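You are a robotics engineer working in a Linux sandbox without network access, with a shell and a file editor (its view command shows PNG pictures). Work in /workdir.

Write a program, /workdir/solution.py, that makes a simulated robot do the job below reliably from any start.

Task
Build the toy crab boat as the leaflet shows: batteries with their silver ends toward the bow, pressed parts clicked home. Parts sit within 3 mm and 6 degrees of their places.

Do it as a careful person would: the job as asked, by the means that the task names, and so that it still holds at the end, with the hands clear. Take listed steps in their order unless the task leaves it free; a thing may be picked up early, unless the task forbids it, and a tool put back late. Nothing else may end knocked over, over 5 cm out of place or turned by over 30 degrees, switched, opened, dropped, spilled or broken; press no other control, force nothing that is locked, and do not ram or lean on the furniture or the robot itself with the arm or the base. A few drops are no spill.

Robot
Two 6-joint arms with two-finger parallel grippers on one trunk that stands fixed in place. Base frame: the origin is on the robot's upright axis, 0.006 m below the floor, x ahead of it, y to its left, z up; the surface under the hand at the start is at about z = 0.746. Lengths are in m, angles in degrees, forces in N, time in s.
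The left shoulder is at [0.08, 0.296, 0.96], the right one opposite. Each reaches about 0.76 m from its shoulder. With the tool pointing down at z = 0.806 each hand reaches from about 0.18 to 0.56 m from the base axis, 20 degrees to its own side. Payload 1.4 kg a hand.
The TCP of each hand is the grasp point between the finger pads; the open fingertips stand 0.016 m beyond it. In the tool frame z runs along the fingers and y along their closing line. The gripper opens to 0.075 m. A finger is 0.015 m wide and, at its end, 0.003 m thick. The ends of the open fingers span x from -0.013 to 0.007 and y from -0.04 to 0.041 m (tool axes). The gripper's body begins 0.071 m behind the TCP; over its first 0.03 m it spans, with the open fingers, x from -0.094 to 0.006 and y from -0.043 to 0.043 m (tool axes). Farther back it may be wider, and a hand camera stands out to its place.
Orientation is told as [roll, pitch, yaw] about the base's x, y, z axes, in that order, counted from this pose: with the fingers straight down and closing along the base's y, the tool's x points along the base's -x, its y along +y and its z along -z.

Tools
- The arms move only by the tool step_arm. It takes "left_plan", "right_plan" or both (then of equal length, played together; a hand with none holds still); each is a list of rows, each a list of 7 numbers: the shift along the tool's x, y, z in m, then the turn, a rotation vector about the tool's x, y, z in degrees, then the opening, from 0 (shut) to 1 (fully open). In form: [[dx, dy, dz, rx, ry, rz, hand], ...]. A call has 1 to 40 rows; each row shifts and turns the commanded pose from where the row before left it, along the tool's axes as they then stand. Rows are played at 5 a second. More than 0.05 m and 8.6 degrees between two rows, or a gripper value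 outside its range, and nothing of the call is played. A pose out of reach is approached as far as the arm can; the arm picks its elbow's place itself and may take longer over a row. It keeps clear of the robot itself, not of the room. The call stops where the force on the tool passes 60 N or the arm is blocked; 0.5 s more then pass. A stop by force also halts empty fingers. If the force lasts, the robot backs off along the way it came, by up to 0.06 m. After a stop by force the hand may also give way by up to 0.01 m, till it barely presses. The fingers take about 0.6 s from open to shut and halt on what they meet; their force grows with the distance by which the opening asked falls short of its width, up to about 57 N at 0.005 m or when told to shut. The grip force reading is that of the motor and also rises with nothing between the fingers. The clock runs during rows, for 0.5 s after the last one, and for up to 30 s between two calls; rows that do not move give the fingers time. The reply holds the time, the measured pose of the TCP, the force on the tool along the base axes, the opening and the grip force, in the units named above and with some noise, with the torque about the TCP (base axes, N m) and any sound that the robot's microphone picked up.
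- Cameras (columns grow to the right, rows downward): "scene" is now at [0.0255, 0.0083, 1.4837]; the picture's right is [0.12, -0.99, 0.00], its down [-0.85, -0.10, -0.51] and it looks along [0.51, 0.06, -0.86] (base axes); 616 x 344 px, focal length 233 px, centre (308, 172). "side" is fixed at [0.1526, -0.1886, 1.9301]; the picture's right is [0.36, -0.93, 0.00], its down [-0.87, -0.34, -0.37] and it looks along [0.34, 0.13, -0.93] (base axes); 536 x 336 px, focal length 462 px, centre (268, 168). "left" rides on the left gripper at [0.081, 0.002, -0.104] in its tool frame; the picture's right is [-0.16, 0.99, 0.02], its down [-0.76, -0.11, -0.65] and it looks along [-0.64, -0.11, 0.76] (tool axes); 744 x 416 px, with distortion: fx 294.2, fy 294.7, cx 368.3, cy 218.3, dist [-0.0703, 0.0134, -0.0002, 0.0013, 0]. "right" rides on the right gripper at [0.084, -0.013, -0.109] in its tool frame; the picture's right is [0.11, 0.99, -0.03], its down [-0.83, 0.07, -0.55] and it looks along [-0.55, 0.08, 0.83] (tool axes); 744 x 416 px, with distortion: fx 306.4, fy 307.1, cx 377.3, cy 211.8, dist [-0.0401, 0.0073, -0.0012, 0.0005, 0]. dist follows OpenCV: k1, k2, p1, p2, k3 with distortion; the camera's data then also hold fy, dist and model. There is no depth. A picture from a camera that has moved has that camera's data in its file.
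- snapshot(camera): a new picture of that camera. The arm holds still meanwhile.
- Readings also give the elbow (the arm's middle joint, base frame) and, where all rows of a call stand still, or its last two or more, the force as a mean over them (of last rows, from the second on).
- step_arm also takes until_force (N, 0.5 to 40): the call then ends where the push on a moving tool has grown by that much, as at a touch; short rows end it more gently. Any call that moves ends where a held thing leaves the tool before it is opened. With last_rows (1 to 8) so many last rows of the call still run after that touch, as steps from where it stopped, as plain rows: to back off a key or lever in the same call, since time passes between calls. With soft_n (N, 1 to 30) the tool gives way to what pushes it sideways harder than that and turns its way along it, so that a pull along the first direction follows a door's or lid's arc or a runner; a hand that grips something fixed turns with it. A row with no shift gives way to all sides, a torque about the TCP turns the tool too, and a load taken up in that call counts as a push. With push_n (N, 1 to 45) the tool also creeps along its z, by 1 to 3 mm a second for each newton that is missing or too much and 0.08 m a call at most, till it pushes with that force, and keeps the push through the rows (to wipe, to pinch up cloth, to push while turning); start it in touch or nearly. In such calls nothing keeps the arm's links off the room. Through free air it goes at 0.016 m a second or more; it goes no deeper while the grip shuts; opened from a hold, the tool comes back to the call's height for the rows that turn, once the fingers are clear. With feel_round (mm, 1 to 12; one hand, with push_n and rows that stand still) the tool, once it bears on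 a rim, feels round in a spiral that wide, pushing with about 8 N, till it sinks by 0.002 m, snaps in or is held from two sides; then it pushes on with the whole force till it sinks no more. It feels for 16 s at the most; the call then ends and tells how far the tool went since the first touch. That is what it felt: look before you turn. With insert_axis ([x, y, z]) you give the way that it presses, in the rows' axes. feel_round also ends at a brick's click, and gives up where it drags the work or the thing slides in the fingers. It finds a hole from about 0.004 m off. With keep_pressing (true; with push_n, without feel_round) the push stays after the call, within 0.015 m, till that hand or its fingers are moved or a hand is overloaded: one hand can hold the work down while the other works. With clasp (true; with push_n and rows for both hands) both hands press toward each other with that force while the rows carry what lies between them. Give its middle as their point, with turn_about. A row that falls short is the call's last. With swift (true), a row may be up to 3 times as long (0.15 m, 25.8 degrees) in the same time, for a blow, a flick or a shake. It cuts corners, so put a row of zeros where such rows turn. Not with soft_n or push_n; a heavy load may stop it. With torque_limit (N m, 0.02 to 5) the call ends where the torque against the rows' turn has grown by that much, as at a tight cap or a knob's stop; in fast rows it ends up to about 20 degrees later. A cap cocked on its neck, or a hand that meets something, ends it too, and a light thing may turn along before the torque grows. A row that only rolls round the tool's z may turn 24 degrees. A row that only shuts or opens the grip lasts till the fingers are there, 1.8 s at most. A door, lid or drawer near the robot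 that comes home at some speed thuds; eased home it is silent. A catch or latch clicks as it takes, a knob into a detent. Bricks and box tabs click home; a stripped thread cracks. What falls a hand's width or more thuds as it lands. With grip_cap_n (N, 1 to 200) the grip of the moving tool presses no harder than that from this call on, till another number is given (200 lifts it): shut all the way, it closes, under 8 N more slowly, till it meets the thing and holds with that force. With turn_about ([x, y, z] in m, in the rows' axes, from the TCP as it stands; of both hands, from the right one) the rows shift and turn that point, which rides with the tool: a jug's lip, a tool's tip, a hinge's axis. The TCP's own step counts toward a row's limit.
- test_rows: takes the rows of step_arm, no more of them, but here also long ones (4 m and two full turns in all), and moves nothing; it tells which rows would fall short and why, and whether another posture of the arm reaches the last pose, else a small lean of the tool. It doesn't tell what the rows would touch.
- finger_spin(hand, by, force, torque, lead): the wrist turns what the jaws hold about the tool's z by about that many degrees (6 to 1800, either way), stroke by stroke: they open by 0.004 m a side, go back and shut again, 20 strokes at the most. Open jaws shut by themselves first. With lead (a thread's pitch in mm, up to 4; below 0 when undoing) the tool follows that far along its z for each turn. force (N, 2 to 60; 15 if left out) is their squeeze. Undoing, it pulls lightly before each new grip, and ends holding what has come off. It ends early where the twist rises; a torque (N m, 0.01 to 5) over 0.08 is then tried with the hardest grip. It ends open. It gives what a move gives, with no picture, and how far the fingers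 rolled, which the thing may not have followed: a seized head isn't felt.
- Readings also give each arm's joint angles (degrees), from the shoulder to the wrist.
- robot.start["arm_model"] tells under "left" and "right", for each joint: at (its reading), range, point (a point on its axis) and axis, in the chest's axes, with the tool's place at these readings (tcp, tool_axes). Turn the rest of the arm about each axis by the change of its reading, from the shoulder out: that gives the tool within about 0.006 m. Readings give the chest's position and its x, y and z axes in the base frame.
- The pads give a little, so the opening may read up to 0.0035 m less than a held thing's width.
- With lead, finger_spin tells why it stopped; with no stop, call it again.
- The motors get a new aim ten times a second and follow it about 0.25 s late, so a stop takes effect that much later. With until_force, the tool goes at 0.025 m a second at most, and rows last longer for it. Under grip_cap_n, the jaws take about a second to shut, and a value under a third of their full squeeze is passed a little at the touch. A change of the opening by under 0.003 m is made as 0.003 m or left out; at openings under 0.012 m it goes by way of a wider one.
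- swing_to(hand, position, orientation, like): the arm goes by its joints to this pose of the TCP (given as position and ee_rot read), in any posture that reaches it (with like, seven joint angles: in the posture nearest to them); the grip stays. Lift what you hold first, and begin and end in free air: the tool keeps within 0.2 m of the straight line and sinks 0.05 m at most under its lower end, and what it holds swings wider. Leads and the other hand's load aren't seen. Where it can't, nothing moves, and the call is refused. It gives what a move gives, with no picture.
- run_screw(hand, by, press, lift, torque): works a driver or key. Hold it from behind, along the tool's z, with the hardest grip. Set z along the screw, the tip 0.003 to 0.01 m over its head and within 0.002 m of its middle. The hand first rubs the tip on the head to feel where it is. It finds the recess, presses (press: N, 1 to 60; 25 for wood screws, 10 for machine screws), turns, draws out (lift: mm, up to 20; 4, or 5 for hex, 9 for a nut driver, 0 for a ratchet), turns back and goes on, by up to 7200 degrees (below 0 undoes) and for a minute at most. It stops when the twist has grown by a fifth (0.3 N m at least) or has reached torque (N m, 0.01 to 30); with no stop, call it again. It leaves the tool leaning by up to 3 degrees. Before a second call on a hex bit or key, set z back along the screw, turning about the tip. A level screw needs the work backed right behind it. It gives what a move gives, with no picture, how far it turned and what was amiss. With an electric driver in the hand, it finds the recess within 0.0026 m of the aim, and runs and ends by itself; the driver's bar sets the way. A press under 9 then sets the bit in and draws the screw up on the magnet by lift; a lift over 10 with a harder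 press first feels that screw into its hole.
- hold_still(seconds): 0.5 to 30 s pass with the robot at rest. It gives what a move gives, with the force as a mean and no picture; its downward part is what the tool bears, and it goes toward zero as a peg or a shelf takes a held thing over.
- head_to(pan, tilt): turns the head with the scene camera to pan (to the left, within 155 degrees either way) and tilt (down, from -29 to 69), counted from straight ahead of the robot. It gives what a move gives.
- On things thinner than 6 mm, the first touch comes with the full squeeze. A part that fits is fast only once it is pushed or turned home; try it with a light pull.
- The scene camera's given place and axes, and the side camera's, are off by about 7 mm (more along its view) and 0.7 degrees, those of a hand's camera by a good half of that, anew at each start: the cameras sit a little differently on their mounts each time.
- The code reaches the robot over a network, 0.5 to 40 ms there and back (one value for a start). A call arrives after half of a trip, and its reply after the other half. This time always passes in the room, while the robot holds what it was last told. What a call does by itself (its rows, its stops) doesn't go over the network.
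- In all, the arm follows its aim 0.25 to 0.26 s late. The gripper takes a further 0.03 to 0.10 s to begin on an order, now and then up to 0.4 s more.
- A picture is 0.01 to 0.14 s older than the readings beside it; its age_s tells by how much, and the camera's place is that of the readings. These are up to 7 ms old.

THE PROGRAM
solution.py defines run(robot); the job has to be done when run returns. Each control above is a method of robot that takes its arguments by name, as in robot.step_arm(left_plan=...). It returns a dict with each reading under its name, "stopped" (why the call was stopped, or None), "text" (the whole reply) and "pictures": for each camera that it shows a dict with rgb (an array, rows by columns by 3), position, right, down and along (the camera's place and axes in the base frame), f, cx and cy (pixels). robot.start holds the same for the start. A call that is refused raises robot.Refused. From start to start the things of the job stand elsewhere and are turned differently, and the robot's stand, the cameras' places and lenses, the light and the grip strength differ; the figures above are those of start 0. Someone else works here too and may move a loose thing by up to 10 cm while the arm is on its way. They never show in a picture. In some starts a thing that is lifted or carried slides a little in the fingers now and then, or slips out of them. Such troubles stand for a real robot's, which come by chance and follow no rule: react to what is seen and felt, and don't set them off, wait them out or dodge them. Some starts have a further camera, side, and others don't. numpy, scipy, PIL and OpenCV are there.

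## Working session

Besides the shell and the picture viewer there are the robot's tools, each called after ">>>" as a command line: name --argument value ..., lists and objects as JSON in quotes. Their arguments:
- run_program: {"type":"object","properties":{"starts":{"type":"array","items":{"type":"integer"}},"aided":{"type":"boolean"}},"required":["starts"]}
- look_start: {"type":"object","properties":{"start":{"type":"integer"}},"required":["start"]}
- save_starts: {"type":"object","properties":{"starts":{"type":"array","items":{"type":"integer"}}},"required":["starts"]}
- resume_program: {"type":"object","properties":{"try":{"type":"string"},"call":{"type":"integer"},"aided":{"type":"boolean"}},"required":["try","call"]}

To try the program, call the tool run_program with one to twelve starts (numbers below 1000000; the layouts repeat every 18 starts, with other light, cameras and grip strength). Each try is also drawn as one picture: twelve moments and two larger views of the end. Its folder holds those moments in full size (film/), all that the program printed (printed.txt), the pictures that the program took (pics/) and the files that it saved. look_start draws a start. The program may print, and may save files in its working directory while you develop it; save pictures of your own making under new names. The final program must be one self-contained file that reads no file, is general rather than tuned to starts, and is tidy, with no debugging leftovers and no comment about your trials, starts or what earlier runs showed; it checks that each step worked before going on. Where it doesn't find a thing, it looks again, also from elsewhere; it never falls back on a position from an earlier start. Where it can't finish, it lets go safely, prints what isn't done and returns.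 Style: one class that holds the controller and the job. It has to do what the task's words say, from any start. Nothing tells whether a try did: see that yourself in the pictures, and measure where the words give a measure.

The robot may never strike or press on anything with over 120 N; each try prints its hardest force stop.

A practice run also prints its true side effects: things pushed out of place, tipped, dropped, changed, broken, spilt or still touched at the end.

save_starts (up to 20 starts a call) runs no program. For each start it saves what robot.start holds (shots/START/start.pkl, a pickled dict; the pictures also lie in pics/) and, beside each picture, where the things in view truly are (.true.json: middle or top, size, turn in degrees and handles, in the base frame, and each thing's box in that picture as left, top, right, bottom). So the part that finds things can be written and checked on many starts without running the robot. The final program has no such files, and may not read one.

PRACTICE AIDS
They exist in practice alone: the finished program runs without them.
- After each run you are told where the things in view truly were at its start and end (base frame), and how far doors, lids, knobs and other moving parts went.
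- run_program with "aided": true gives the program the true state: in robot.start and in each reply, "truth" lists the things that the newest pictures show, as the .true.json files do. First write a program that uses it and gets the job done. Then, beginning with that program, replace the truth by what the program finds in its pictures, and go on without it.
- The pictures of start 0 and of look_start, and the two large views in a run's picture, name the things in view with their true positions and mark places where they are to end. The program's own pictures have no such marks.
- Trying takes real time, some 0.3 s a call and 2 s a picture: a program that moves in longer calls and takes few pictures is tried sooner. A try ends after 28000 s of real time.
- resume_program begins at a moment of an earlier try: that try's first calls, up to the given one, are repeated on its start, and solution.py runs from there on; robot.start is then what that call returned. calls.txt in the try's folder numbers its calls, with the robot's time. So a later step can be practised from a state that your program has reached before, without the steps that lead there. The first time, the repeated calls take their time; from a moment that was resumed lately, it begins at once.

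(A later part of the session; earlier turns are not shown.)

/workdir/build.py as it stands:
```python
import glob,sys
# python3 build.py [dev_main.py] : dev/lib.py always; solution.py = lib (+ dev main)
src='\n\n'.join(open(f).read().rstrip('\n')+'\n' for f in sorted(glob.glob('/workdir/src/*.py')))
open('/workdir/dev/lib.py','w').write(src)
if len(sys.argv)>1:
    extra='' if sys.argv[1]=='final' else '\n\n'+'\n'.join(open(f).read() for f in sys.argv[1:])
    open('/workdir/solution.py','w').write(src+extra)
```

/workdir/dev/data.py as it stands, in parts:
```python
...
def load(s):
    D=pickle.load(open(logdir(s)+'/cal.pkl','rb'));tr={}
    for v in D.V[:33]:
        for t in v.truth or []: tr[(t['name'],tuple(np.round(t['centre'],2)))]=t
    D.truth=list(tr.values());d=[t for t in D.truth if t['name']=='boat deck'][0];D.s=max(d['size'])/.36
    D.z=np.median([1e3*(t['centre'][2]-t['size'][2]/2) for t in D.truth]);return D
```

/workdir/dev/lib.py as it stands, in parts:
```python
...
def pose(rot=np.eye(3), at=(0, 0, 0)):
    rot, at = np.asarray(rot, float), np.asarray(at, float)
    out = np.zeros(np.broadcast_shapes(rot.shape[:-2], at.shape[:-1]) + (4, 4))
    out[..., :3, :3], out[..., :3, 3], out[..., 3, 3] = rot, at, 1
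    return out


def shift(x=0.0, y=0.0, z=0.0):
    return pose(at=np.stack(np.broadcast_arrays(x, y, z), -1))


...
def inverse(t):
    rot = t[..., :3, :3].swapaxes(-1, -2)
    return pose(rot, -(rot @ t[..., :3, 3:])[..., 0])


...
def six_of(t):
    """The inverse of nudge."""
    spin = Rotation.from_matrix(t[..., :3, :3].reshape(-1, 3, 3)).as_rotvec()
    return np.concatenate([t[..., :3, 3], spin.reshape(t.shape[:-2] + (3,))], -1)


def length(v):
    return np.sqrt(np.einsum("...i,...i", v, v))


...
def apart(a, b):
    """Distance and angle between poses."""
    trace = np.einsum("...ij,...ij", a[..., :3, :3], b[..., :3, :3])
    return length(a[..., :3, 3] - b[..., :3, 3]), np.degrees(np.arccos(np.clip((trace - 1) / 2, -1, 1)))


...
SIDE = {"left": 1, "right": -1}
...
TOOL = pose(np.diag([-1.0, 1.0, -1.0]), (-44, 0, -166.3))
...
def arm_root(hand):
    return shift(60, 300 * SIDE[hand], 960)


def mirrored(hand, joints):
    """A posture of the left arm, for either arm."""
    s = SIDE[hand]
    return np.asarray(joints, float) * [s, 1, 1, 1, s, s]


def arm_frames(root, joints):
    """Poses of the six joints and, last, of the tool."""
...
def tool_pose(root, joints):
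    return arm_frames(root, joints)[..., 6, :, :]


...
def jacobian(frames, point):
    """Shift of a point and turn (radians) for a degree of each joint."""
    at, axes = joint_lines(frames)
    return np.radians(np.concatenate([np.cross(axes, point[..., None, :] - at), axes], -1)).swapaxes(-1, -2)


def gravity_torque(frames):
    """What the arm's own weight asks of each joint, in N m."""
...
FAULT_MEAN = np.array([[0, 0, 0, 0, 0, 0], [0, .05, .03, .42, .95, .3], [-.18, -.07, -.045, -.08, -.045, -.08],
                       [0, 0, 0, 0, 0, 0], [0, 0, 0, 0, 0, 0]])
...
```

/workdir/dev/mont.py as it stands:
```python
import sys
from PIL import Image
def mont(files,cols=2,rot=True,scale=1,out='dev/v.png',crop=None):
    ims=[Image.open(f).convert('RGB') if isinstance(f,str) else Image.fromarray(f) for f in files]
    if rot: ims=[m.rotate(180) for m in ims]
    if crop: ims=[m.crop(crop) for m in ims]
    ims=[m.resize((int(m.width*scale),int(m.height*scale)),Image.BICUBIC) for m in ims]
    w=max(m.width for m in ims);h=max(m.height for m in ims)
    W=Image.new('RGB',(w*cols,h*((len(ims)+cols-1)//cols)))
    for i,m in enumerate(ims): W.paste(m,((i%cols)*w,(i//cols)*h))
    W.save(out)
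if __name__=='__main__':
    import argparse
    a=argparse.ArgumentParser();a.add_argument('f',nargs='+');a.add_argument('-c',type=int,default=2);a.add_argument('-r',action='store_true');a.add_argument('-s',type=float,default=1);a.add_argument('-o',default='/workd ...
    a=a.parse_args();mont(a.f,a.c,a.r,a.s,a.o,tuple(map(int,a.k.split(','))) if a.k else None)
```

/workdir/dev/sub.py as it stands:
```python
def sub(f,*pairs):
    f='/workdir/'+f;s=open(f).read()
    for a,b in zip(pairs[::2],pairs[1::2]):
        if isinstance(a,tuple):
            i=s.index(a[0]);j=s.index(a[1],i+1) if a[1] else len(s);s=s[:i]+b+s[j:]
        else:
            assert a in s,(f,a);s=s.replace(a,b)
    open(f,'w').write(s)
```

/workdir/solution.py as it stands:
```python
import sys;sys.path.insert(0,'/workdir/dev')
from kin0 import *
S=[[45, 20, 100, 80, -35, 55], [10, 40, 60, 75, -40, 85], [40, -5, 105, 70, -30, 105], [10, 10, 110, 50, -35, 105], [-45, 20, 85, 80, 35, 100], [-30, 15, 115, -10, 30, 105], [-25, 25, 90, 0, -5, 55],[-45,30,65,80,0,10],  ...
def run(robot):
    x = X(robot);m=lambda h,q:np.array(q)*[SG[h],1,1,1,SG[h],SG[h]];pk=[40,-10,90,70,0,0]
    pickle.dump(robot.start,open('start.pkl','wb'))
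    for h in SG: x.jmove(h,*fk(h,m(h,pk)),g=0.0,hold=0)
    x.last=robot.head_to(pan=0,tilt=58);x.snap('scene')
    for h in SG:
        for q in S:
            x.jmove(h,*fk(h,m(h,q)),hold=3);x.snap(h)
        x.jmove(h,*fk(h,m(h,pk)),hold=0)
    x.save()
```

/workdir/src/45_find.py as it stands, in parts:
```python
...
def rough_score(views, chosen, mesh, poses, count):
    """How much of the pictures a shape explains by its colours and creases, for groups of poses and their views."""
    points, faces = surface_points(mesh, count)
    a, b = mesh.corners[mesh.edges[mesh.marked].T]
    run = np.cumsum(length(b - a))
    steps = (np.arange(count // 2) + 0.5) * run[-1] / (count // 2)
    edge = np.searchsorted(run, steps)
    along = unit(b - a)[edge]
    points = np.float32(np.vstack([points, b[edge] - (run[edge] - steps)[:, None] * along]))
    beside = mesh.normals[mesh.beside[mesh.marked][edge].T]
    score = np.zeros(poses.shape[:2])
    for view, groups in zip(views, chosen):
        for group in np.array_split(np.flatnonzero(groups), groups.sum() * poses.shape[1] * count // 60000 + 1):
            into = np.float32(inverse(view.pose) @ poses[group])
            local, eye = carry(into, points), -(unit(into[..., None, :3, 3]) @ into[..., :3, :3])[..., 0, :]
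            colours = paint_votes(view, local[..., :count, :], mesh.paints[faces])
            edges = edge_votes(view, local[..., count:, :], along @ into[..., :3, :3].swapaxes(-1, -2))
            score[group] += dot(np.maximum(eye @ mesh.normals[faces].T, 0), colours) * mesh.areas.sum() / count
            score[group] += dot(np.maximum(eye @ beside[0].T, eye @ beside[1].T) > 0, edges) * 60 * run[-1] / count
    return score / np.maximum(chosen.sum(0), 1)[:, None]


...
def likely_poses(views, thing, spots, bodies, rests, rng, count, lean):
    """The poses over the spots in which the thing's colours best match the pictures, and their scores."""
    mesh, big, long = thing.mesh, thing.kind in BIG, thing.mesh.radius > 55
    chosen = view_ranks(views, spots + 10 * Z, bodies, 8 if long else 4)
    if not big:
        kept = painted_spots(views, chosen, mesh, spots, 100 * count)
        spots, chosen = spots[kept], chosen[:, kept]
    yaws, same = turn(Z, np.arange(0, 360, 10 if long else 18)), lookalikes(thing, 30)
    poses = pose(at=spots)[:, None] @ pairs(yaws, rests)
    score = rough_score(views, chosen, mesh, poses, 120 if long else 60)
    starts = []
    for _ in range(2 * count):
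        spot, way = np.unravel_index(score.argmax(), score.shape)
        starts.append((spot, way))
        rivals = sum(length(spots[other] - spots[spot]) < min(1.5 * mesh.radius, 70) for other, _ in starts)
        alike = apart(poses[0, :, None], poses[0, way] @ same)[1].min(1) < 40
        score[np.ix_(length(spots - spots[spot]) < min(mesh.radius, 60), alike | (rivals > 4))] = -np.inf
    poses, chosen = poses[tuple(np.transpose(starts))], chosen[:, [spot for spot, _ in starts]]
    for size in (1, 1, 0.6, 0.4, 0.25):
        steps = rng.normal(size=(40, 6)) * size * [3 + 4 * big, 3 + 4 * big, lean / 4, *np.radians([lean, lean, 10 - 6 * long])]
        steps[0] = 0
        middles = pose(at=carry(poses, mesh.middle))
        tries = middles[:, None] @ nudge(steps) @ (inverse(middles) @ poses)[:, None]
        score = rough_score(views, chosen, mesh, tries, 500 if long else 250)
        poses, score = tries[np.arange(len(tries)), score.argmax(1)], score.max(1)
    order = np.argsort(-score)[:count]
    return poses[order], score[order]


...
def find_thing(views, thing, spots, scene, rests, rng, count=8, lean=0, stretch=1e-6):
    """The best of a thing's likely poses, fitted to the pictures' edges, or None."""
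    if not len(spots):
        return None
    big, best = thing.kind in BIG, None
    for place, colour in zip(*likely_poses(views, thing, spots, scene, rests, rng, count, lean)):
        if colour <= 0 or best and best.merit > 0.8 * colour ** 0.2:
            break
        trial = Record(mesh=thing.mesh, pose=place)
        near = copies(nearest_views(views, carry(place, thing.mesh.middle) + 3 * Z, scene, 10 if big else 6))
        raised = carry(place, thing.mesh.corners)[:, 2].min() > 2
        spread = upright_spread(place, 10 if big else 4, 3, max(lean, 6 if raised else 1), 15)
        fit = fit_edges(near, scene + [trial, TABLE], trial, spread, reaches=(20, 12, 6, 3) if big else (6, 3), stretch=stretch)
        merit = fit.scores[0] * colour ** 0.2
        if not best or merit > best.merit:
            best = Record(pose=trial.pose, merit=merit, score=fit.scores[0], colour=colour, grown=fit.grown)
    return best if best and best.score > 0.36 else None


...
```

```bash
cd /workdir; kill -- -$(cat /tmp/bash_jobs.1000/0975784bda4e/pid); cat > /tmp/e.py <<'EOF'
import sys;sys.path.insert(0,'/workdir/dev')
from sub import sub
sub('src/45_find.py',
'''    steps = (np.arange(count // 2) + 0.5) * run[-1] / (count // 2)
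''','''    spacing = 2 * run[-1] / count
    steps = np.arange(spacing / 2, run[-1] * (15 < mesh.radius < 90), spacing)
''',
'* 60 * run[-1] / count','* spacing * min(mesh.radius - 8, 25)',
'''for other, _ in starts)
        alike''','''for other, lying in starts
                     if lying % len(rests) == way % len(rests))
        alike''',
'''        score[np.ix_(length(spots - spots[spot]) < min(mesh.radius, 60), alike | (rivals > 4))] = -np.inf''',
'''        alike[way % len(rests)::len(rests)] |= rivals > 4
        score[np.ix_(length(spots - spots[spot]) < min(1.5 * mesh.radius, 60), alike)] = -np.inf''',
'''    order = np.argsort(-score)[:count]
    return poses[order], score[order]''','''    order = []
    for number in np.argsort(-score):
        far, turned = apart(poses[order, None] @ same @ shift(*mesh.middle), poses[number] @ shift(*mesh.middle))
        if len(order) < count and not ((far < 2 + 6 * big) & (turned < 18)).any():
            order.append(number)
    return poses[order], score[order]''',
'best.merit > 0.8 * colour','best.merit > (0.5 if big else 0.72) * colour',
'120 if long else 60)','120 if long else 50)')
EOF
python3 /tmp/e.py; python3 build.py; cd dev; (python3 det.py 2 7 0 1 3 4 5 6 8 & python3 det.py 9 14 10 11 12 13 15 16 17; wait)
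```

```text
2 t 11 21 s 0.998 0.999 5089 
9 t 11 21 s 1.000 1.001 6241 
14 t 13 21 s 1.000 1.000 6642 
7 t 14 26 s 0.999 0.999 5963  | no ballast 0 | ballast 0.44 c997 [ 5. 89.]
0 t 13 21 s 1.001 1.001 6047 
10 t 17 23 s 0.999 1.001 7526  | hull 0.44 c158798  | ballast 0.41 c2748 [374.  80.]
11 t 13 19 s 1.001 1.001 6313 
1 t 12 21 s 1.000 1.000 6334  | creel 0.62 c10606 [5. 3.] | battery 0.72 c1009 [3. 5.]
12 t 13 21 s 0.999 1.000 6164 
3 t 15 22 s 1.000 1.000 6261  | creel 0.71 c9472 [3. 1.]
13 t 11 18 s 1.001 1.002 5761  | green light 0.48 c393 [ 1. 10.]
4 t 12 20 s 0.998 0.997 5172  | wheelhouse 0.54 c11758 [3. 1.]
15 t 12 21 s 1.000 1.001 6165 
5 t 13 21 s 1.001 1.001 5823  | motor 0.38 c1435 [ 4. 10.]
16 t 13 21 s 1.000 1.000 6516 
6 t 13 21 s 1.001 1.002 5935 
17 t 13 21 s 0.998 0.998 6073 
8 t 13 19 s 1.000 0.998 6111  | battery 0.44 c742 [ 4. 11.]bash: kill: (-3176) - No such process
```

```bash
cd /workdir; cat > src/60_control.py <<'EOF'
# ---------------------------------------------------------------- the controller and the job

PARKED = (40, -10, 90, 70, 0, 0)
FULL_OPENING = 75


class BoatBuilder:
    """Surveys the table, then fetches and fits the parts in the leaflet's order."""

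    def __init__(self, robot):
        self.robot, self.rng = robot, np.random.default_rng(0)
        self.arms = {hand: Record(hand=hand, faults=FAULT_MEAN, asked=FULL_OPENING, held=None, grasp=None)
                     for hand in SIDE}
        self.level = np.eye(4)
        self.read(robot.start)
        for arm in self.arms.values():
            arm.aim = arm.joints

    # ------------------------------------------------------------ talking to the robot

    def read(self, reply):
        """Takes in a reply; the tool's pose sharpens the rounded joint angles."""
        self.reply = reply
        for hand, arm in self.arms.items():
            given, side = np.array(reply[hand + "_joint angles"]), SIDE[hand]
            joints = (given[[0, 1, 3, 4, 5, 6]] - (0, 0, 0, 0, 90, 0)) * (-side, 1, 1, 1, side, side)
            rot = Rotation.from_euler("xyz", reply[hand + "_ee_rot"], degrees=True).as_matrix() @ TOOL[:3, :3]
            frames = arm_frames(arm_root(hand), joints)
            off = np.r_[1000 * np.array(reply[hand + "_position"]) - frames[6, :3, 3],
                        six_of(pose(rot) @ inverse(frames[6]))[3:]]
            weight = np.repeat([1, 57], 3)
            rows = jacobian(frames, frames[6, :3, 3]) * weight[:, None]
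            arm.joints = joints + np.linalg.solve(rows.T @ rows + np.eye(6), rows.T @ (off * weight))
            arm.opening, arm.squeeze = 1000 * reply[hand + "_opening"], reply[hand + "_grasp_force"]
            arm.force = np.array(reply[hand + "_contact_force"])

    def swing(self, arm, joints):
        """Goes by the joints through free air; afterwards the arm's aim is known exactly."""
        tool = tool_pose(arm_root(arm.hand), joints)
        angles = Rotation.from_matrix(tool[:3, :3] @ TOOL[:3, :3]).as_euler("xyz", degrees=True)
        self.read(self.robot.swing_to(hand=arm.hand, position=(tool[:3, 3] / 1000).tolist(), orientation=angles.tolist()))
        arm.aim = np.array(joints, float)

    def play(self, arm, aims, **options):
        """Gives the motors one aim after the other; tells whether all were played."""
        for first in range(0, len(aims), 40):
            chunk = np.vstack([arm.aim, aims[first:first + 40]])
            tools = tool_pose(arm_root(arm.hand), chunk)
            steps = six_of(inverse(tools[:-1]) @ tools[1:])
            rows = np.c_[steps[:, :3] / 1000, np.degrees(steps[:, 3:]), np.full(len(steps), arm.asked / FULL_OPENING)]
            self.read(self.robot.step_arm(**{arm.hand + "_plan": rows.tolist()}, **options))
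            arm.aim = chunk[-1]
            if self.reply["stopped"]:
                arm.aim = arm.joints
                return False
        return True
EOF
cat > dev/m_fric.py <<'EOF'
import pickle,time
def run(robot):
    b=BoatBuilder(robot);L=[];rng=np.random.default_rng(1);t0=time.time()
    for h,a in b.arms.items(): b.swing(a,mirrored(h,PARKED));a.asked=0
    print(b.reply['text'][-300:])
    a=b.arms['left']
    def P(tag,aims):
        q0,a0=a.joints,a.aim;b.play(a,np.array(aims));L.append((tag,q0,a0,np.array(aims),a.joints,a.force))
    for Q in([-30,50,50,55,10,20],[-10,25,85,55,-20,-70]):
        Q=np.array(Q,float);b.swing(a,Q);P('hold',[Q]*2)
        lag=np.array([.5,1.7,1.1,.85,.7,.55])
        for i in range(24):
            d=rng.choice([-1,1],6);q=Q+rng.uniform(-.4,.4,6)
            P('A',[q-d*(lag+1.2)]*2+[q+d*(lag-x) for x in(.8,.4,0,0)])
        for i in range(36):
            d=rng.choice([-1,1],6);q=a.joints+d*(lag+rng.uniform(-.2,.9,6))
            P('step',[q]*2)
        for i in range(36):
            d=rng.choice([-1,1],6);q=a.joints+d*lag*rng.uniform(1,2.6,6)
            P('pulse',[a.joints,a.joints,q,a.joints])
        for i in range(3): P('hold',[a.aim]*10)
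    pickle.dump(L,open('fr.pkl','wb'));print(time.time()-t0,b.reply['t'])
EOF
python3 build.py dev/m_fric.py
```

```text
(no output)
```

>>> run_program --starts '[0,1]' --aided true

```text
start 0: the program crashed; ended at 6 s after 5 calls; force stops 0; side effects: none; picture: runs/015_start0/film.png
truly, at the start (base frame, m): ballast bar middle [0.644, 0.384, 0.754], turned 24.0 degrees; toy creel middle [0.693, 0.491, 0.76], turned 111.0 degrees; toy creel middle [0.281, 0.197, 0.76], turned 159.0 degrees; fish hatch middle [0.452, 0.214, 0.756], turned -97.0 degrees; winch drum middle [0.446, 0.352, 0.757], turned -23.0 degrees; wheelhouse middle [0.705, -0.082, 0.768], turned -152.0 degrees; smoke stack middle [0.356, -0.349, 0.764], turned 6.0 degrees; boat mast middle [0.435, 0.487, 0.815], turned 26.0 degrees; life ring middle [0.535, -0.385, 0.751], turned -4.0 degrees; boat rudder middle [0.35, 0.44, 0.768], turned 59.0 degrees; battery middle [0.35, 0.228, 0.753], turned -126.0 degrees; battery middle [0.32, 0.346, 0.753], turned -154.0 degrees; boat motor middle [0.425, 0.106, 0.755], turned -41.0 degrees; boat deck middle [0.348, -0.051, 0.759], turned 101.0 degrees; cabin roof middle [0.722, -0.496, 0.758], turned 48.0 degrees; red side light middle [0.52, -0.256, 0.753], turned -20.0 degrees
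truly, at the end (base frame, m): ballast bar middle [0.644, 0.384, 0.754], turned 24.0 degrees; toy creel middle [0.693, 0.491, 0.76], turned 111.0 degrees; toy creel middle [0.281, 0.197, 0.76], turned 159.0 degrees; fish hatch middle [0.452, 0.214, 0.756], turned -97.0 degrees; winch drum middle [0.446, 0.352, 0.757], turned -23.0 degrees; wheelhouse middle [0.705, -0.082, 0.768], turned -152.0 degrees; smoke stack middle [0.356, -0.349, 0.764], turned 6.0 degrees; boat mast middle [0.435, 0.487, 0.815], turned 26.0 degrees; life ring middle [0.535, -0.385, 0.751], turned -4.0 degrees; boat rudder middle [0.35, 0.44, 0.768], turned 59.0 degrees; battery middle [0.35, 0.228, 0.753], turned -126.0 degrees; battery middle [0.32, 0.346, 0.753], turned -154.0 degrees; boat motor middle [0.425, 0.106, 0.755], turned -41.0 degrees; boat deck middle [0.348, -0.051, 0.759], turned 101.0 degrees; cabin roof middle [0.722, -0.496, 0.758], turned 48.0 degrees; red side light middle [0.52, -0.256, 0.753], turned -20.0 degrees
: [0.07, -0.04, -0.04]
right_opening: 0.075
right_grasp_force: 0.1
right_joint angles: [-39.6, -9.4, 0.0, 89.0, 71.2, 90.0, 1.6]
right_elbow: [0.0421, -0.2851, 1.22]
chest position: [0.0, 0.0002, 0.96]
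chest axes: [[1.0, -0.0001, 0.0], [0.0001, 1.0, 0.0], [0.0, 0.0, 1.0]]
head pan, tilt: [6.6, 59.0]
Traceback (most recent call last):
  File "solution.py", line 1226, in run
    P('A',[q-d*(lag+1.2)]*2+[q+d*(lag-x) for x in(.8,.4,0,0)])
    ~^^^^^^^^^^^^^^^^^^^^^^^^^^^^^^^^^^^^^^^^^^^^^^^^^^^^^^^^^
  File "solution.py", line 1220, in P
    q0,a0=a.joints,a.aim;b.play(a,np.array(aims));L.append((tag,q0,a0,np.array(aims),a.joints,a.force))
                         ~~~~~~^^^^^^^^^^^^^^^^^^
  File "solution.py", line 1205, in play
    self.read(self.robot.step_arm(**{arm.hand + "_plan": rows.tolist()}, **options))
              ~~~~~~~~~~~~~~~~~~~^^^^^^^^^^^^^^^^^^^^^^^^^^^^^^^^^^^^^^^^^^^^^^^^^^
Refused: row 1 steps farther than a row can; nothing moved

start 1: the program crashed; ended at 6 s after 5 calls; force stops 0; side effects: none; picture: runs/015_start1/film.png
truly, at the start (base frame, m): ballast bar middle [0.488, -0.444, 0.751], turned 54.0 degrees; toy creel middle [0.325, 0.269, 0.756], turned 65.0 degrees; toy creel middle [0.491, -0.531, 0.756], turned 58.0 degrees; fish hatch middle [0.642, -0.266, 0.753], turned -163.0 degrees; winch drum middle [0.412, 0.267, 0.754], turned 108.0 degrees; wheelhouse middle [0.39, -0.346, 0.764], turned 121.0 degrees; smoke stack middle [0.657, -0.459, 0.76], turned 49.0 degrees; boat mast middle [0.619, 0.112, 0.81], turned -134.0 degrees; life ring middle [0.599, 0.455, 0.748], turned 56.0 degrees; boat rudder middle [0.482, 0.211, 0.772], turned -50.0 degrees; battery middle [0.601, 0.044, 0.75], turned -29.0 degrees; battery middle [0.626, 0.346, 0.75], turned 13.0 degrees; boat motor middle [0.453, 0.417, 0.752], turned 84.0 degrees; boat deck middle [0.347, -0.056, 0.755], turned -88.0 degrees; cabin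 roof middle [0.369, 0.33, 0.754], turned 118.0 degrees; red side light middle [0.385, 0.177, 0.749], turned 29.0 degrees
truly, at the end (base frame, m): ballast bar middle [0.488, -0.444, 0.751], turned 54.0 degrees; toy creel middle [0.325, 0.269, 0.756], turned 65.0 degrees; toy creel middle [0.491, -0.531, 0.756], turned 58.0 degrees; fish hatch middle [0.642, -0.266, 0.753], turned -163.0 degrees; winch drum middle [0.412, 0.267, 0.754], turned 108.0 degrees; wheelhouse middle [0.39, -0.346, 0.764], turned 121.0 degrees; smoke stack middle [0.657, -0.459, 0.76], turned 49.0 degrees; boat mast middle [0.619, 0.112, 0.81], turned -134.0 degrees; life ring middle [0.599, 0.455, 0.748], turned 56.0 degrees; boat rudder middle [0.482, 0.211, 0.772], turned -50.0 degrees; battery middle [0.601, 0.044, 0.75], turned -29.0 degrees; battery middle [0.626, 0.346, 0.75], turned 13.0 degrees; boat motor middle [0.453, 0.417, 0.752], turned 84.0 degrees; boat deck middle [0.347, -0.056, 0.755], turned -88.0 degrees; cabin roof middle [0.369, 0.33, 0.754], turned 118.0 degrees; red side light middle [0.385, 0.177, 0.749], turned 29.0 degrees
3, 0.03, -0.03]
right_opening: 0.0749
right_grasp_force: 0.1
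right_joint angles: [-39.6, -9.4, 0.0, 91.0, 70.8, 91.0, 1.5]
right_elbow: [0.042, -0.2851, 1.2199]
chest position: [0.0001, 0.0001, 0.9599]
chest axes: [[1.0, -0.0001, 0.0], [0.0001, 1.0, 0.0], [0.0, 0.0, 1.0]]
head pan, tilt: [0.3, 57.9]
Traceback (most recent call last):
  File "solution.py", line 1226, in run
    P('A',[q-d*(lag+1.2)]*2+[q+d*(lag-x) for x in(.8,.4,0,0)])
    ~^^^^^^^^^^^^^^^^^^^^^^^^^^^^^^^^^^^^^^^^^^^^^^^^^^^^^^^^^
  File "solution.py", line 1220, in P
    q0,a0=a.joints,a.aim;b.play(a,np.array(aims));L.append((tag,q0,a0,np.array(aims),a.joints,a.force))
                         ~~~~~~^^^^^^^^^^^^^^^^^^
  File "solution.py", line 1205, in play
    self.read(self.robot.step_arm(**{arm.hand + "_plan": rows.tolist()}, **options))
              ~~~~~~~~~~~~~~~~~~~^^^^^^^^^^^^^^^^^^^^^^^^^^^^^^^^^^^^^^^^^^^^^^^^^^
Refused: row 1 steps farther than a row can; nothing moved
```

```bash
cd /workdir; cat > /tmp/e.py <<'EOF'
import sys;sys.path.insert(0,'/workdir/dev')
from sub import sub
sub('src/60_control.py','''        for first in range(0, len(aims), 40):''','''        aims = in_steps(np.vstack([arm.aim, aims]), 45, 8)
        for first in range(0, len(aims), 40):''')
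open('/workdir/src/10_arm.py','a').write('''

def in_steps(postures, far, turned):
    """The way from the first posture through the others, in steps that shift and turn the tool by at most so much."""
    way = []
    for one, two in zip(postures, postures[1:]):
        tools = tool_pose(np.eye(4), np.linspace(one, two, 9))
        shifts, turns = apart(tools[:-1], tools[1:])
        way.append(np.linspace(one, two, int(8 * max(shifts.max() / far, turns.max() / turned)) + 2)[1:])
    return np.vstack(way)
''')
EOF
python3 /tmp/e.py; python3 build.py dev/m_fric.py
```

```text
(no output)
```

>>> run_program --starts '[0,1]' --aided true

```text
start 0: the program ran to its end; ended at 285 s after 204 calls; force stops 0; side effects: none; picture: runs/016_start0/film.png
truly, at the start (base frame, m): ballast bar middle [0.644, 0.384, 0.754], turned 24.0 degrees; toy creel middle [0.693, 0.491, 0.76], turned 111.0 degrees; toy creel middle [0.281, 0.197, 0.76], turned 159.0 degrees; fish hatch middle [0.452, 0.214, 0.756], turned -97.0 degrees; winch drum middle [0.446, 0.352, 0.757], turned -23.0 degrees; wheelhouse middle [0.705, -0.082, 0.768], turned -152.0 degrees; smoke stack middle [0.356, -0.349, 0.764], turned 6.0 degrees; boat mast middle [0.435, 0.487, 0.815], turned 26.0 degrees; life ring middle [0.535, -0.385, 0.751], turned -4.0 degrees; boat rudder middle [0.35, 0.44, 0.768], turned 59.0 degrees; battery middle [0.35, 0.228, 0.753], turned -126.0 degrees; battery middle [0.32, 0.346, 0.753], turned -154.0 degrees; boat motor middle [0.425, 0.106, 0.755], turned -41.0 degrees; boat deck middle [0.348, -0.051, 0.759], turned 101.0 degrees; cabin roof middle [0.722, -0.496, 0.758], turned 48.0 degrees; red side light middle [0.52, -0.256, 0.753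], turned -20.0 degrees
truly, at the end (base frame, m): ballast bar middle [0.644, 0.384, 0.754], turned 24.0 degrees; toy creel middle [0.693, 0.491, 0.76], turned 111.0 degrees; toy creel middle [0.281, 0.197, 0.76], turned 159.0 degrees; fish hatch middle [0.452, 0.214, 0.756], turned -97.0 degrees; winch drum middle [0.446, 0.352, 0.757], turned -23.0 degrees; wheelhouse middle [0.705, -0.082, 0.768], turned -152.0 degrees; smoke stack middle [0.356, -0.349, 0.764], turned 6.0 degrees; boat mast middle [0.435, 0.487, 0.815], turned 26.0 degrees; life ring middle [0.535, -0.385, 0.751], turned -4.0 degrees; boat rudder middle [0.35, 0.44, 0.768], turned 59.0 degrees; battery middle [0.35, 0.228, 0.753], turned -126.0 degrees; battery middle [0.32, 0.346, 0.753], turned -154.0 degrees; boat motor middle [0.425, 0.106, 0.755], turned -41.0 degrees; boat deck middle [0.348, -0.051, 0.759], turned 101.0 degrees; cabin roof middle [0.722, -0.496, 0.758], turned 48.0 degrees; red side light middle [0.52, -0.256, 0.753], turned -20.0 degrees
: [0.07, -0.04, -0.04]
right_opening: 0.075
right_grasp_force: 0.1
right_joint angles: [-39.6, -9.4, 0.0, 89.0, 71.2, 90.0, 1.6]
right_elbow: [0.0421, -0.2851, 1.22]
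chest position: [0.0, 0.0002, 0.96]
chest axes: [[1.0, -0.0001, 0.0], [0.0001, 1.0, 0.0], [0.0, 0.0, 1.0]]
head pan, tilt: [6.6, 59.0]
178.51633977890015 284.9

start 1: the program ran to its end; ended at 281 s after 204 calls; force stops 0; side effects: none; picture: runs/016_start1/film.png
truly, at the start (base frame, m): ballast bar middle [0.488, -0.444, 0.751], turned 54.0 degrees; toy creel middle [0.325, 0.269, 0.756], turned 65.0 degrees; toy creel middle [0.491, -0.531, 0.756], turned 58.0 degrees; fish hatch middle [0.642, -0.266, 0.753], turned -163.0 degrees; winch drum middle [0.412, 0.267, 0.754], turned 108.0 degrees; wheelhouse middle [0.39, -0.346, 0.764], turned 121.0 degrees; smoke stack middle [0.657, -0.459, 0.76], turned 49.0 degrees; boat mast middle [0.619, 0.112, 0.81], turned -134.0 degrees; life ring middle [0.599, 0.455, 0.748], turned 56.0 degrees; boat rudder middle [0.482, 0.211, 0.772], turned -50.0 degrees; battery middle [0.601, 0.044, 0.75], turned -29.0 degrees; battery middle [0.626, 0.346, 0.75], turned 13.0 degrees; boat motor middle [0.453, 0.417, 0.752], turned 84.0 degrees; boat deck middle [0.347, -0.056, 0.755], turned -88.0 degrees; cabin roof middle [0.369, 0.33, 0.754], turned 118.0 degrees; red side light middle [0.385, 0.177, 0.749], turned 29.0 degrees
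truly, at the end (base frame, m): ballast bar middle [0.488, -0.444, 0.751], turned 54.0 degrees; toy creel middle [0.325, 0.269, 0.756], turned 65.0 degrees; toy creel middle [0.491, -0.531, 0.756], turned 58.0 degrees; fish hatch middle [0.642, -0.266, 0.753], turned -163.0 degrees; winch drum middle [0.412, 0.267, 0.754], turned 108.0 degrees; wheelhouse middle [0.39, -0.346, 0.764], turned 121.0 degrees; smoke stack middle [0.657, -0.459, 0.76], turned 49.0 degrees; boat mast middle [0.72, 0.165, 0.749], turned 102.0 degrees; life ring middle [0.599, 0.455, 0.748], turned 56.0 degrees; boat rudder middle [0.482, 0.211, 0.772], turned -50.0 degrees; battery middle [0.678, 0.007, 0.75], turned -89.0 degrees; battery middle [0.626, 0.346, 0.75], turned 13.0 degrees; boat motor middle [0.453, 0.417, 0.752], turned 84.0 degrees; boat deck middle [0.347, -0.056, 0.755], turned -88.0 degrees; cabin roof middle [0.369, 0.33, 0.754], turned 118.0 degrees; red side light middle [0.385, 0.177, 0.749], turned 29.0 degrees
3, 0.03, -0.03]
right_opening: 0.0749
right_grasp_force: 0.1
right_joint angles: [-39.6, -9.4, 0.0, 91.0, 70.8, 91.0, 1.5]
right_elbow: [0.042, -0.2851, 1.2199]
chest position: [0.0001, 0.0001, 0.9599]
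chest axes: [[1.0, -0.0001, 0.0], [0.0001, 1.0, 0.0], [0.0, 0.0, 1.0]]
head pan, tilt: [0.3, 57.9]
184.08600068092346 280.8
```

```bash
cd /workdir/dev; cat > plot.py <<'EOF'
import numpy as np,cv2
from mont import mont
COL=[(220,0,0),(0,0,220),(0,150,0),(200,120,0),(150,0,150),(0,150,150)]
def plot(series,xl,yl,gx,gy,title='',w=300,h=230,line=False):
    im=np.full((h,w,3),255,np.uint8);f=lambda x,y:(int((x-xl[0])/(xl[1]-xl[0])*w),int(h-(y-yl[0])/(yl[1]-yl[0])*h))
    for x in np.arange(np.ceil(xl[0]/gx),xl[1]/gx)*gx: cv2.line(im,f(x,yl[0]),f(x,yl[1]),(120,)*3 if abs(x)<1e-9 else (220,)*3)
    for y in np.arange(np.ceil(yl[0]/gy),yl[1]/gy)*gy: cv2.line(im,f(xl[0],y),f(xl[1],y),(120,)*3 if abs(y)<1e-9 else (220,)*3)
    for (xs,ys),c in zip(series,COL*9):
        P=[f(x,y) for x,y in zip(xs,ys)]
        for p in P: cv2.circle(im,p,2,c,-1)
        if line and P: cv2.polylines(im,[np.int32(P)],False,c)
    cv2.rectangle(im,(0,0),(w-1,h-1),(0,0,0));cv2.putText(im,title,(4,14),0,.45,(0,0,0));return im
EOF
cat > /tmp/a.py <<'EOF'
import sys;sys.path.insert(0,'/workdir/dev')
from data import *
from plot import *
S=[]
for n in(0,1):
    L=pickle.load(open(f'/workdir/runs/016_start{n}/fr.pkl','rb'))
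    for H in(L[:100],L[100:]):
        S.append(H);A=[l for l in H if l[0]=='A'];e=np.array([l[3][-1]-l[4] for l in A]);d=np.sign([l[3][-1]-l[3][0] for l in A])
        print('tq',gravity_torque(arm_frames(np.eye(4),A[0][4])))
        for s in(1,-1): print(s,np.array([e[d[:,j]==s,j].mean() for j in range(6)]),np.array([e[d[:,j]==s,j].std() for j in range(6)]))
        print('creep',H[-1][4]-H[-3][1])
ims=[plot([([(l[3][-1]-l[1])[j] for l in H if l[0]=='step'],[(l[4]-l[1])[j] for l in H if l[0]=='step']) for H in S],(-2.7,2.7),(-1.5,1.5),.5,.25,'step J%d'%(j+1)) for j in range(6)]
ims+=[plot([([(l[3][-2]-l[1])[j] for l in H if l[0]=='pulse'],[(l[4]-l[1])[j] for l in H if l[0]=='pulse']) for H in S],(-3,3),(-1.5,1.5),.5,.25,'pulse J%d'%(j+1)) for j in range(6)]
mont(ims,6,False,out='v.png')
EOF
python3 /tmp/a.py
```

```text
tq [ 0.   11.62  5.33  0.51 -0.06  0.  ]
1 [0.31 1.36 0.21 0.87 0.71 0.61] [0.06 0.23 0.52 0.32 0.15 0.13]
-1 [-0.37 -1.61 -1.04 -0.68 -0.57 -0.54] [0.08 0.18 0.41 0.31 0.13 0.12]
creep [ 0.01  0.01  0.01 -0.    0.   -0.  ]
tq [0.   8.58 5.13 0.34 0.13 0.  ]
1 [0.43 1.16 0.71 0.72 0.57 0.47] [0.1  0.18 0.28 0.26 0.16 0.13]
-1 [-0.4  -1.46 -0.99 -0.89 -0.77 -0.53] [0.1  0.15 0.34 0.21 0.09 0.17]
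creep [-0.03  0.02 -0.   -0.02 -0.01  0.02]
tq [ 0.   11.6   5.34  0.53 -0.06  0.  ]
1 [0.27 1.3  0.52 0.83 0.65 0.7 ] [0.08 0.32 0.67 0.37 0.1  0.13]
-1 [-0.33 -1.9  -0.53 -0.87 -0.49 -0.68] [0.09 0.31 0.56 0.37 0.15 0.11]
creep [ 0.01  0.02 -0.02  0.02  0.   -0.  ]
tq [ 0.    8.65  5.13  0.34  0.13 -0.  ]
1 [0.4  1.06 0.73 0.76 0.55 0.56] [0.12 0.15 0.32 0.29 0.12 0.1 ]
-1 [-0.35 -1.49 -0.92 -0.81 -0.81 -0.66] [0.06 0.28 0.44 0.12 0.14 0.13]
creep [-0.03  0.   -0.01 -0.01 -0.01  0.02]
```

View /workdir/dev/v.png

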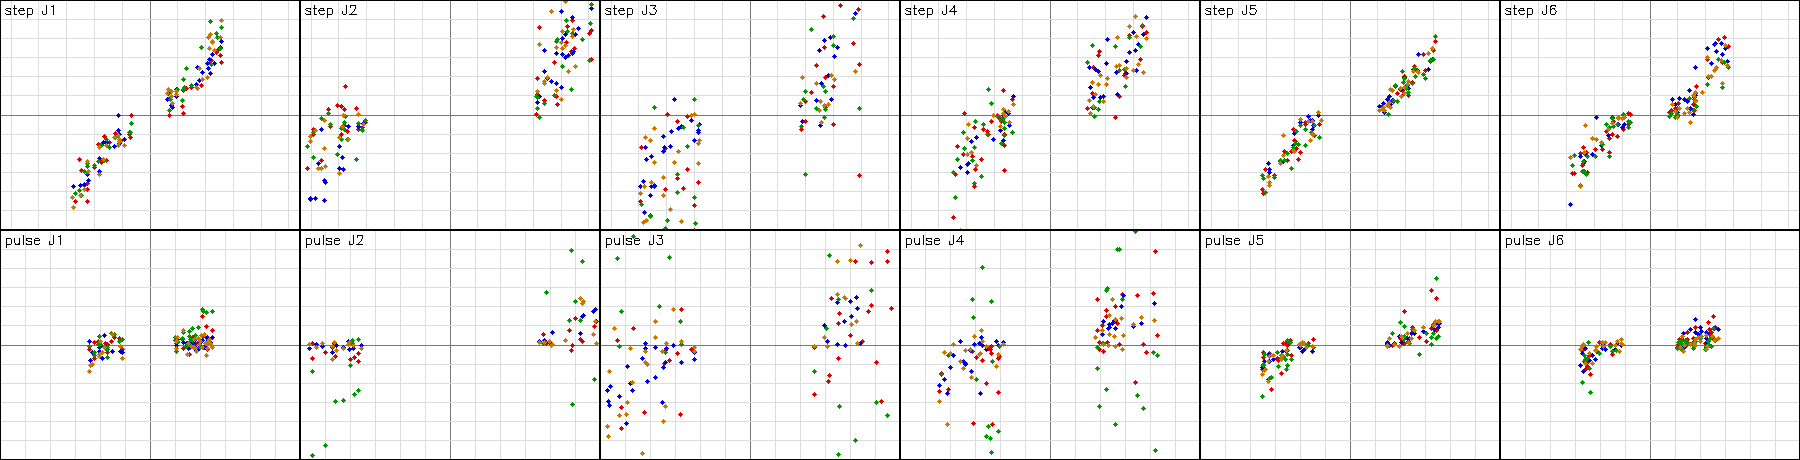

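```bash
cd /workdir; cat > dev/m_fric.py <<'EOF'
import pickle,time
def run(robot):
    b=BoatBuilder(robot);L=[];rng=np.random.default_rng(1);t0=time.time()
    for h,a in b.arms.items(): b.swing(a,mirrored(h,PARKED));a.asked=0
    a=b.arms['left']
    def P(tag,aims):
        q0,a0=a.joints,a.aim;b.play(a,np.array(aims));L.append((tag,q0,a0,np.array(aims),a.joints,a.force))
    Q=np.array([-20,22,62,66,10,20.]);b.swing(a,Q);P('hold',[Q]*2);Q=a.joints
    lag=np.array([.5,1.5,1.1,.85,.7,.55]);W=np.array([0,0,0,1,1,1]);E=np.eye(6)
    for i in range(30):
        d=rng.choice([-1,1],6)*W;q=Q+rng.uniform(-.4,.4,6)*W
        P('A',[q-d*(lag+1.2)]*3+[q+d*(lag-x) for x in(.4,.2,0,0)])
    for i in range(30):
        d=rng.choice([-1,1],6)*W;q=Q+rng.uniform(-.4,.4,6)*W
        P('D',[q+d*lag*x*(-1)**k for k,x in enumerate(np.linspace(2.2,.8,8)) for _ in(0,1)]+[q])
    for i in range(50):
        d=rng.choice([-1,1],6)*W;q=a.joints+d*(lag+rng.uniform(-.25,.7,6))
        P('step',[a.joints+d*lag*.5,q,q])
    for i in range(50):
        d=rng.choice([-1,1],6)*W;q=a.joints+d*lag*rng.uniform(1,2.2,6);r=a.joints+d*lag*.5
        P('pulse',[r,r,q,r])
    for j in range(4):
        q=a.joints
        for s in(1,-1):
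            q0=a.joints[j]
            for x in np.arange(0,14)*.08: q=q.copy();q[j]=q0+s*(lag[j]*.7+x);P('ramp%d'%j,[q])
    pickle.dump(L,open('fr.pkl','wb'));print(time.time()-t0,b.reply['t'])
EOF
python3 build.py dev/m_fric.py
cat > /tmp/a.py <<'EOF'
import sys;sys.path.insert(0,'/workdir/dev')
from data import *
from plot import *
H=pickle.load(open(f'/workdir/runs/017_start0/fr.pkl','rb'))
for t in 'AD':
    A=[l for l in H if l[0]==t];e=np.array([l[3][-1]-l[4] for l in A]);d=np.sign([l[3][-1]-l[3][0] for l in A])
    for s in(1,-1): print(t,s,np.array([e[d[:,j]==s,j].mean() for j in(3,4,5)]),np.array([e[d[:,j]==s,j].std() for j in(3,4,5)]))
for t in('A','D','step','pulse','ramp0','ramp1','ramp2','ramp3'): print(t,np.std([l[4]-l[1] for l in H if l[0]==t],0))
ims=[]
for t in('step','pulse'):
    ims+=[plot([([(l[3][-2]-l[1])[j] for l in H if l[0]==t],[(l[4]-l[1])[j] for l in H if l[0]==t])],(-2,2),(-1,1),.5,.25,t+' J%d'%(j+1)) for j in(3,4,5)]
for j in range(4):
    A=[l for l in H if l[0]=='ramp%d'%j];q=A[0][1][j];ims.append(plot([([l[3][-1][j]-q for l in A],[l[4][j]-q for l in A])],(-2,2.5),(-.5,1.5),.5,.25,'ramp J%d'%(j+1),line=True))
mont(ims,5,False,out='/workdir/dev/v.png')
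EOF
```

```text
(no output)
```

>>> run_program --starts '[0]' --aided true

```text
start 0: the program ran to its end; ended at 389 s after 276 calls; force stops 0; side effects: none; picture: runs/017_start0/film.png
truly, at the start (base frame, m): ballast bar middle [0.644, 0.384, 0.754], turned 24.0 degrees; toy creel middle [0.693, 0.491, 0.76], turned 111.0 degrees; toy creel middle [0.281, 0.197, 0.76], turned 159.0 degrees; fish hatch middle [0.452, 0.214, 0.756], turned -97.0 degrees; winch drum middle [0.446, 0.352, 0.757], turned -23.0 degrees; wheelhouse middle [0.705, -0.082, 0.768], turned -152.0 degrees; smoke stack middle [0.356, -0.349, 0.764], turned 6.0 degrees; boat mast middle [0.435, 0.487, 0.815], turned 26.0 degrees; life ring middle [0.535, -0.385, 0.751], turned -4.0 degrees; boat rudder middle [0.35, 0.44, 0.768], turned 59.0 degrees; battery middle [0.35, 0.228, 0.753], turned -126.0 degrees; battery middle [0.32, 0.346, 0.753], turned -154.0 degrees; boat motor middle [0.425, 0.106, 0.755], turned -41.0 degrees; boat deck middle [0.348, -0.051, 0.759], turned 101.0 degrees; cabin roof middle [0.722, -0.496, 0.758], turned 48.0 degrees; red side light middle [0.52, -0.256, 0.753], turned -20.0 degrees
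truly, at the end (base frame, m): ballast bar middle [0.644, 0.384, 0.754], turned 24.0 degrees; toy creel middle [0.693, 0.491, 0.76], turned 111.0 degrees; toy creel middle [0.281, 0.197, 0.76], turned 159.0 degrees; fish hatch middle [0.452, 0.214, 0.756], turned -97.0 degrees; winch drum middle [0.446, 0.352, 0.757], turned -23.0 degrees; wheelhouse middle [0.705, -0.082, 0.768], turned -152.0 degrees; smoke stack middle [0.356, -0.349, 0.764], turned 6.0 degrees; boat mast middle [0.435, 0.487, 0.815], turned 26.0 degrees; life ring middle [0.535, -0.385, 0.751], turned -4.0 degrees; boat rudder middle [0.35, 0.44, 0.768], turned 59.0 degrees; battery middle [0.35, 0.228, 0.753], turned -126.0 degrees; battery middle [0.32, 0.346, 0.753], turned -154.0 degrees; boat motor middle [0.425, 0.106, 0.755], turned -41.0 degrees; boat deck middle [0.348, -0.051, 0.759], turned 101.0 degrees; cabin roof middle [0.722, -0.496, 0.758], turned 48.0 degrees; red side light middle [0.52, -0.256, 0.753], turned -20.0 degrees
213.65820503234863 389.3
```

```bash
python3 /tmp/a.py
```

```text
A 1 [0.92 0.75 0.49] [0.18 0.14 0.1 ]
A -1 [-0.92 -0.57 -0.53] [0.3  0.09 0.09]
D 1 [-0.3   0.11 -0.09] [0.2  0.09 0.08]
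D -1 [-0.13  0.03 -0.09] [0.16 0.08 0.07]
A [0.05 0.02 0.04 0.53 0.33 0.29]
D [0.07 0.02 0.06 0.45 0.28 0.36]
step [0.04 0.02 0.03 0.45 0.49 0.34]
pulse [0.05 0.02 0.32 0.43 0.21 0.15]
ramp0 [0.1  0.01 0.05 0.03 0.02 0.03]
ramp1 [0.05 0.11 0.07 0.05 0.01 0.01]
ramp2 [0.03 0.01 0.15 0.03 0.02 0.03]
ramp3 [0.03 0.01 0.05 0.13 0.01 0.02]
```

View /workdir/dev/v.png

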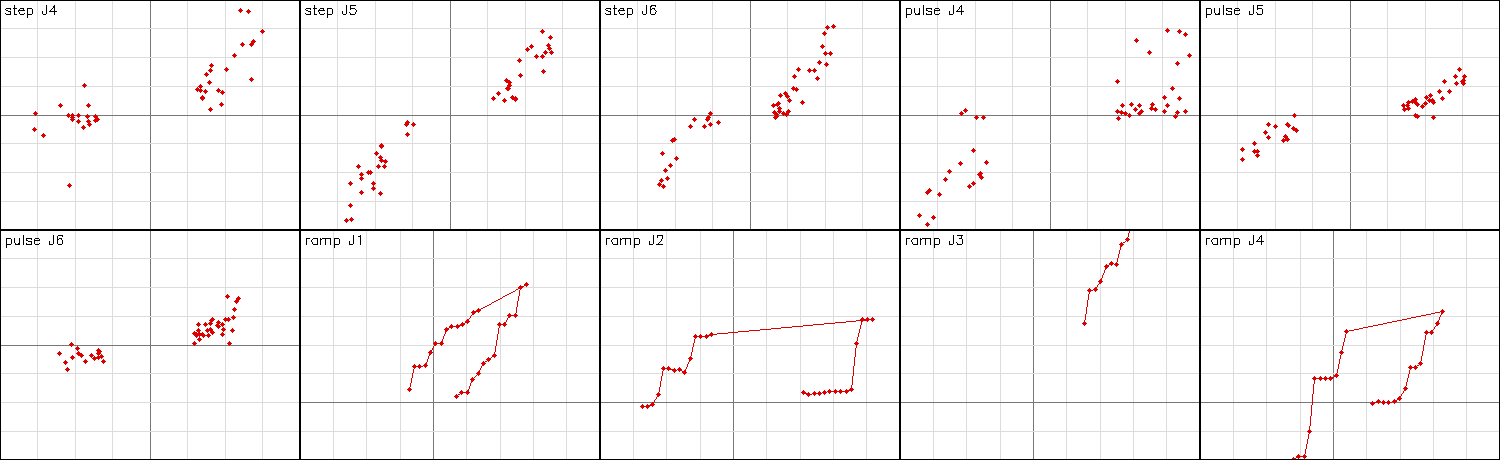

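```bash
cat > /tmp/a.py <<'EOF'
import sys;sys.path.insert(0,'/workdir/dev')
from data import *
H=pickle.load(open(f'/workdir/runs/017_start0/fr.pkl','rb'))
A=[l for l in H if l[0]=='A'];print(np.array([l[3][-1]-l[4] for l in A])[:,3])
A=[l for l in H if l[0]=='D'];print(np.array([l[3][-1]-l[4] for l in A])[:,3]);print(np.array([l[4] for l in A])[:,2])
A=[l for l in H if l[0]=='step'];print(np.array([l[4] for l in A])[::2,2])
A=[l for l in H if l[0]=='pulse']
for l in A[:50:2]: print((l[3][-2]-l[1])[3].round(2),(l[4]-l[1])[1:4],l[4][1:4],l[5])
EOF
python3 /tmp/a.py; sed -n '70,72p' /workdir/runs/017_start0/calls.txt | cut -c1-400
```

```text
[ 0.85  0.98 -0.66 -0.56  0.97  1.03 -0.49  1.07 -0.81  1.31 -0.74  0.65 -0.94  0.98 -0.71  1.11  0.78 -0.57  0.95  0.86 -1.22  0.76 -1.29  1.02 -1.18 -1.12  0.85 -1.3   0.56 -1.37]
[-0.19 -0.51 -0.   -0.07 -0.03 -0.24 -0.35 -0.31  0.14 -0.23 -0.14 -0.41 -0.37 -0.44 -0.24 -0.33 -0.42 -0.13 -0.29 -0.1   0.18  0.05 -0.03 -0.51 -0.18 -0.12 -0.58 -0.06 -0.6  -0.32]
[63.09 63.01 62.97 63.11 63.13 63.11 63.04 63.01 63.09 63.08 63.1  63.01 63.   63.   63.03 63.03 63.04 63.02 63.02 63.03 63.   63.   63.   62.97 62.92 63.01 62.91 62.8  62.8  62.58]
[62.59 62.6  62.59 62.63 62.62 62.62 62.61 62.64 62.62 62.63 62.62 62.62 62.61 62.61 62.59 62.6  62.62 62.59 62.64 62.6  62.65 62.63 62.61 62.64 62.62]
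1.81 [-0.    0.01  0.7 ] [21.22 62.66 83.94] [-0.8  0.8 -1.1]
-1.13 [ 0.01 -0.01  0.04] [21.28 62.62 84.52] [-2.4  1.1 -2.7]
1.72 [ 0.01 -0.05  0.73] [21.26 62.61 85.9 ] [-1.3  0.5 -1.5]
1.69 [ 0.03 -0.02  0.45] [21.25 62.61 86.36] [ 0.9 -0.4  0.5]
0.9 [-0.03 -0.12  0.29] [21.23 62.4  87.39] [ 0.   0.5 -1.6]
1.13 [0.01 0.01 0.05] [21.24 62.4  87.41] [ 0.5 -0.2  0.6]
0.96 [-0.01  0.01  0.02] [21.21 62.4  87.42] [ 0.4 -1.   1.9]
1.19 [-0.    0.47  0.01] [21.2  62.87 87.41] [0.3 0.6 0.3]
1.53 [0.01 1.22 0.03] [21.24 64.76 87.47] [ 0.9  0.8 -0.3]
0.9 [0.08 0.8  0.03] [21.3  67.13 87.53] [-0.1 -0.6 -0.8]
-1.74 [-0.01  0.42 -0.87] [21.25 68.02 86.63] [ 1.5 -1.2  0.4]
1.72 [-0.01  0.16  0.15] [21.27 68.3  86.08] [ 2.  -1.   2.1]
1.06 [-0.02  0.29 -0.  ] [21.25 68.58 86.3 ] [ 2.7 -1.   0.3]
1.36 [0.01 0.26 0.06] [21.29 69.16 86.45] [ 3.8 -1.7  0.5]
1.0 [-0.02  0.69  0.02] [21.26 70.27 86.51] [0.  0.  0.6]
-1.02 [ 0.03  0.19 -0.6 ] [21.31 70.95 86.  ] [0.9 0.3 0.3]
-1.02 [ 0.02  0.14 -0.31] [21.32 71.36 85.27] [ 2.1 -0.8  2.1]
-1.63 [-0.03  0.2  -0.67] [21.3  71.68 85.12] [ 1.3 -2.2  0.8]
1.22 [0.02 0.27 0.03] [21.29 72.29 84.53] [ 2.7 -1.2  1.3]
-1.55 [-0.    0.37 -0.89] [21.29 72.9  83.22] [ 2.6 -2.3  1.8]
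1.52 [0.   0.17 0.16] [21.31 73.18 82.87] [ 2.5 -0.9  2.3]
-1.63 [-0.01  0.36 -0.96] [21.3  73.94 82.  ] [ 3.4 -1.7  1.9]
-0.94 [ 0.04  0.22 -0.52] [21.35 74.21 81.57] [ 1.9 -1.2  2.5]
-1.35 [-0.01  0.03 -0.49] [21.29 74.39 80.42] [ 2.4 -1.1  0.7]
-1.39 [-0.    0.04 -0.56] [21.29 74.73 79.93] [ 1.7 -0.9  1. ]
70 189.1 s step_arm
71 190.2 s step_arm
72 191.4 s step_arm
```

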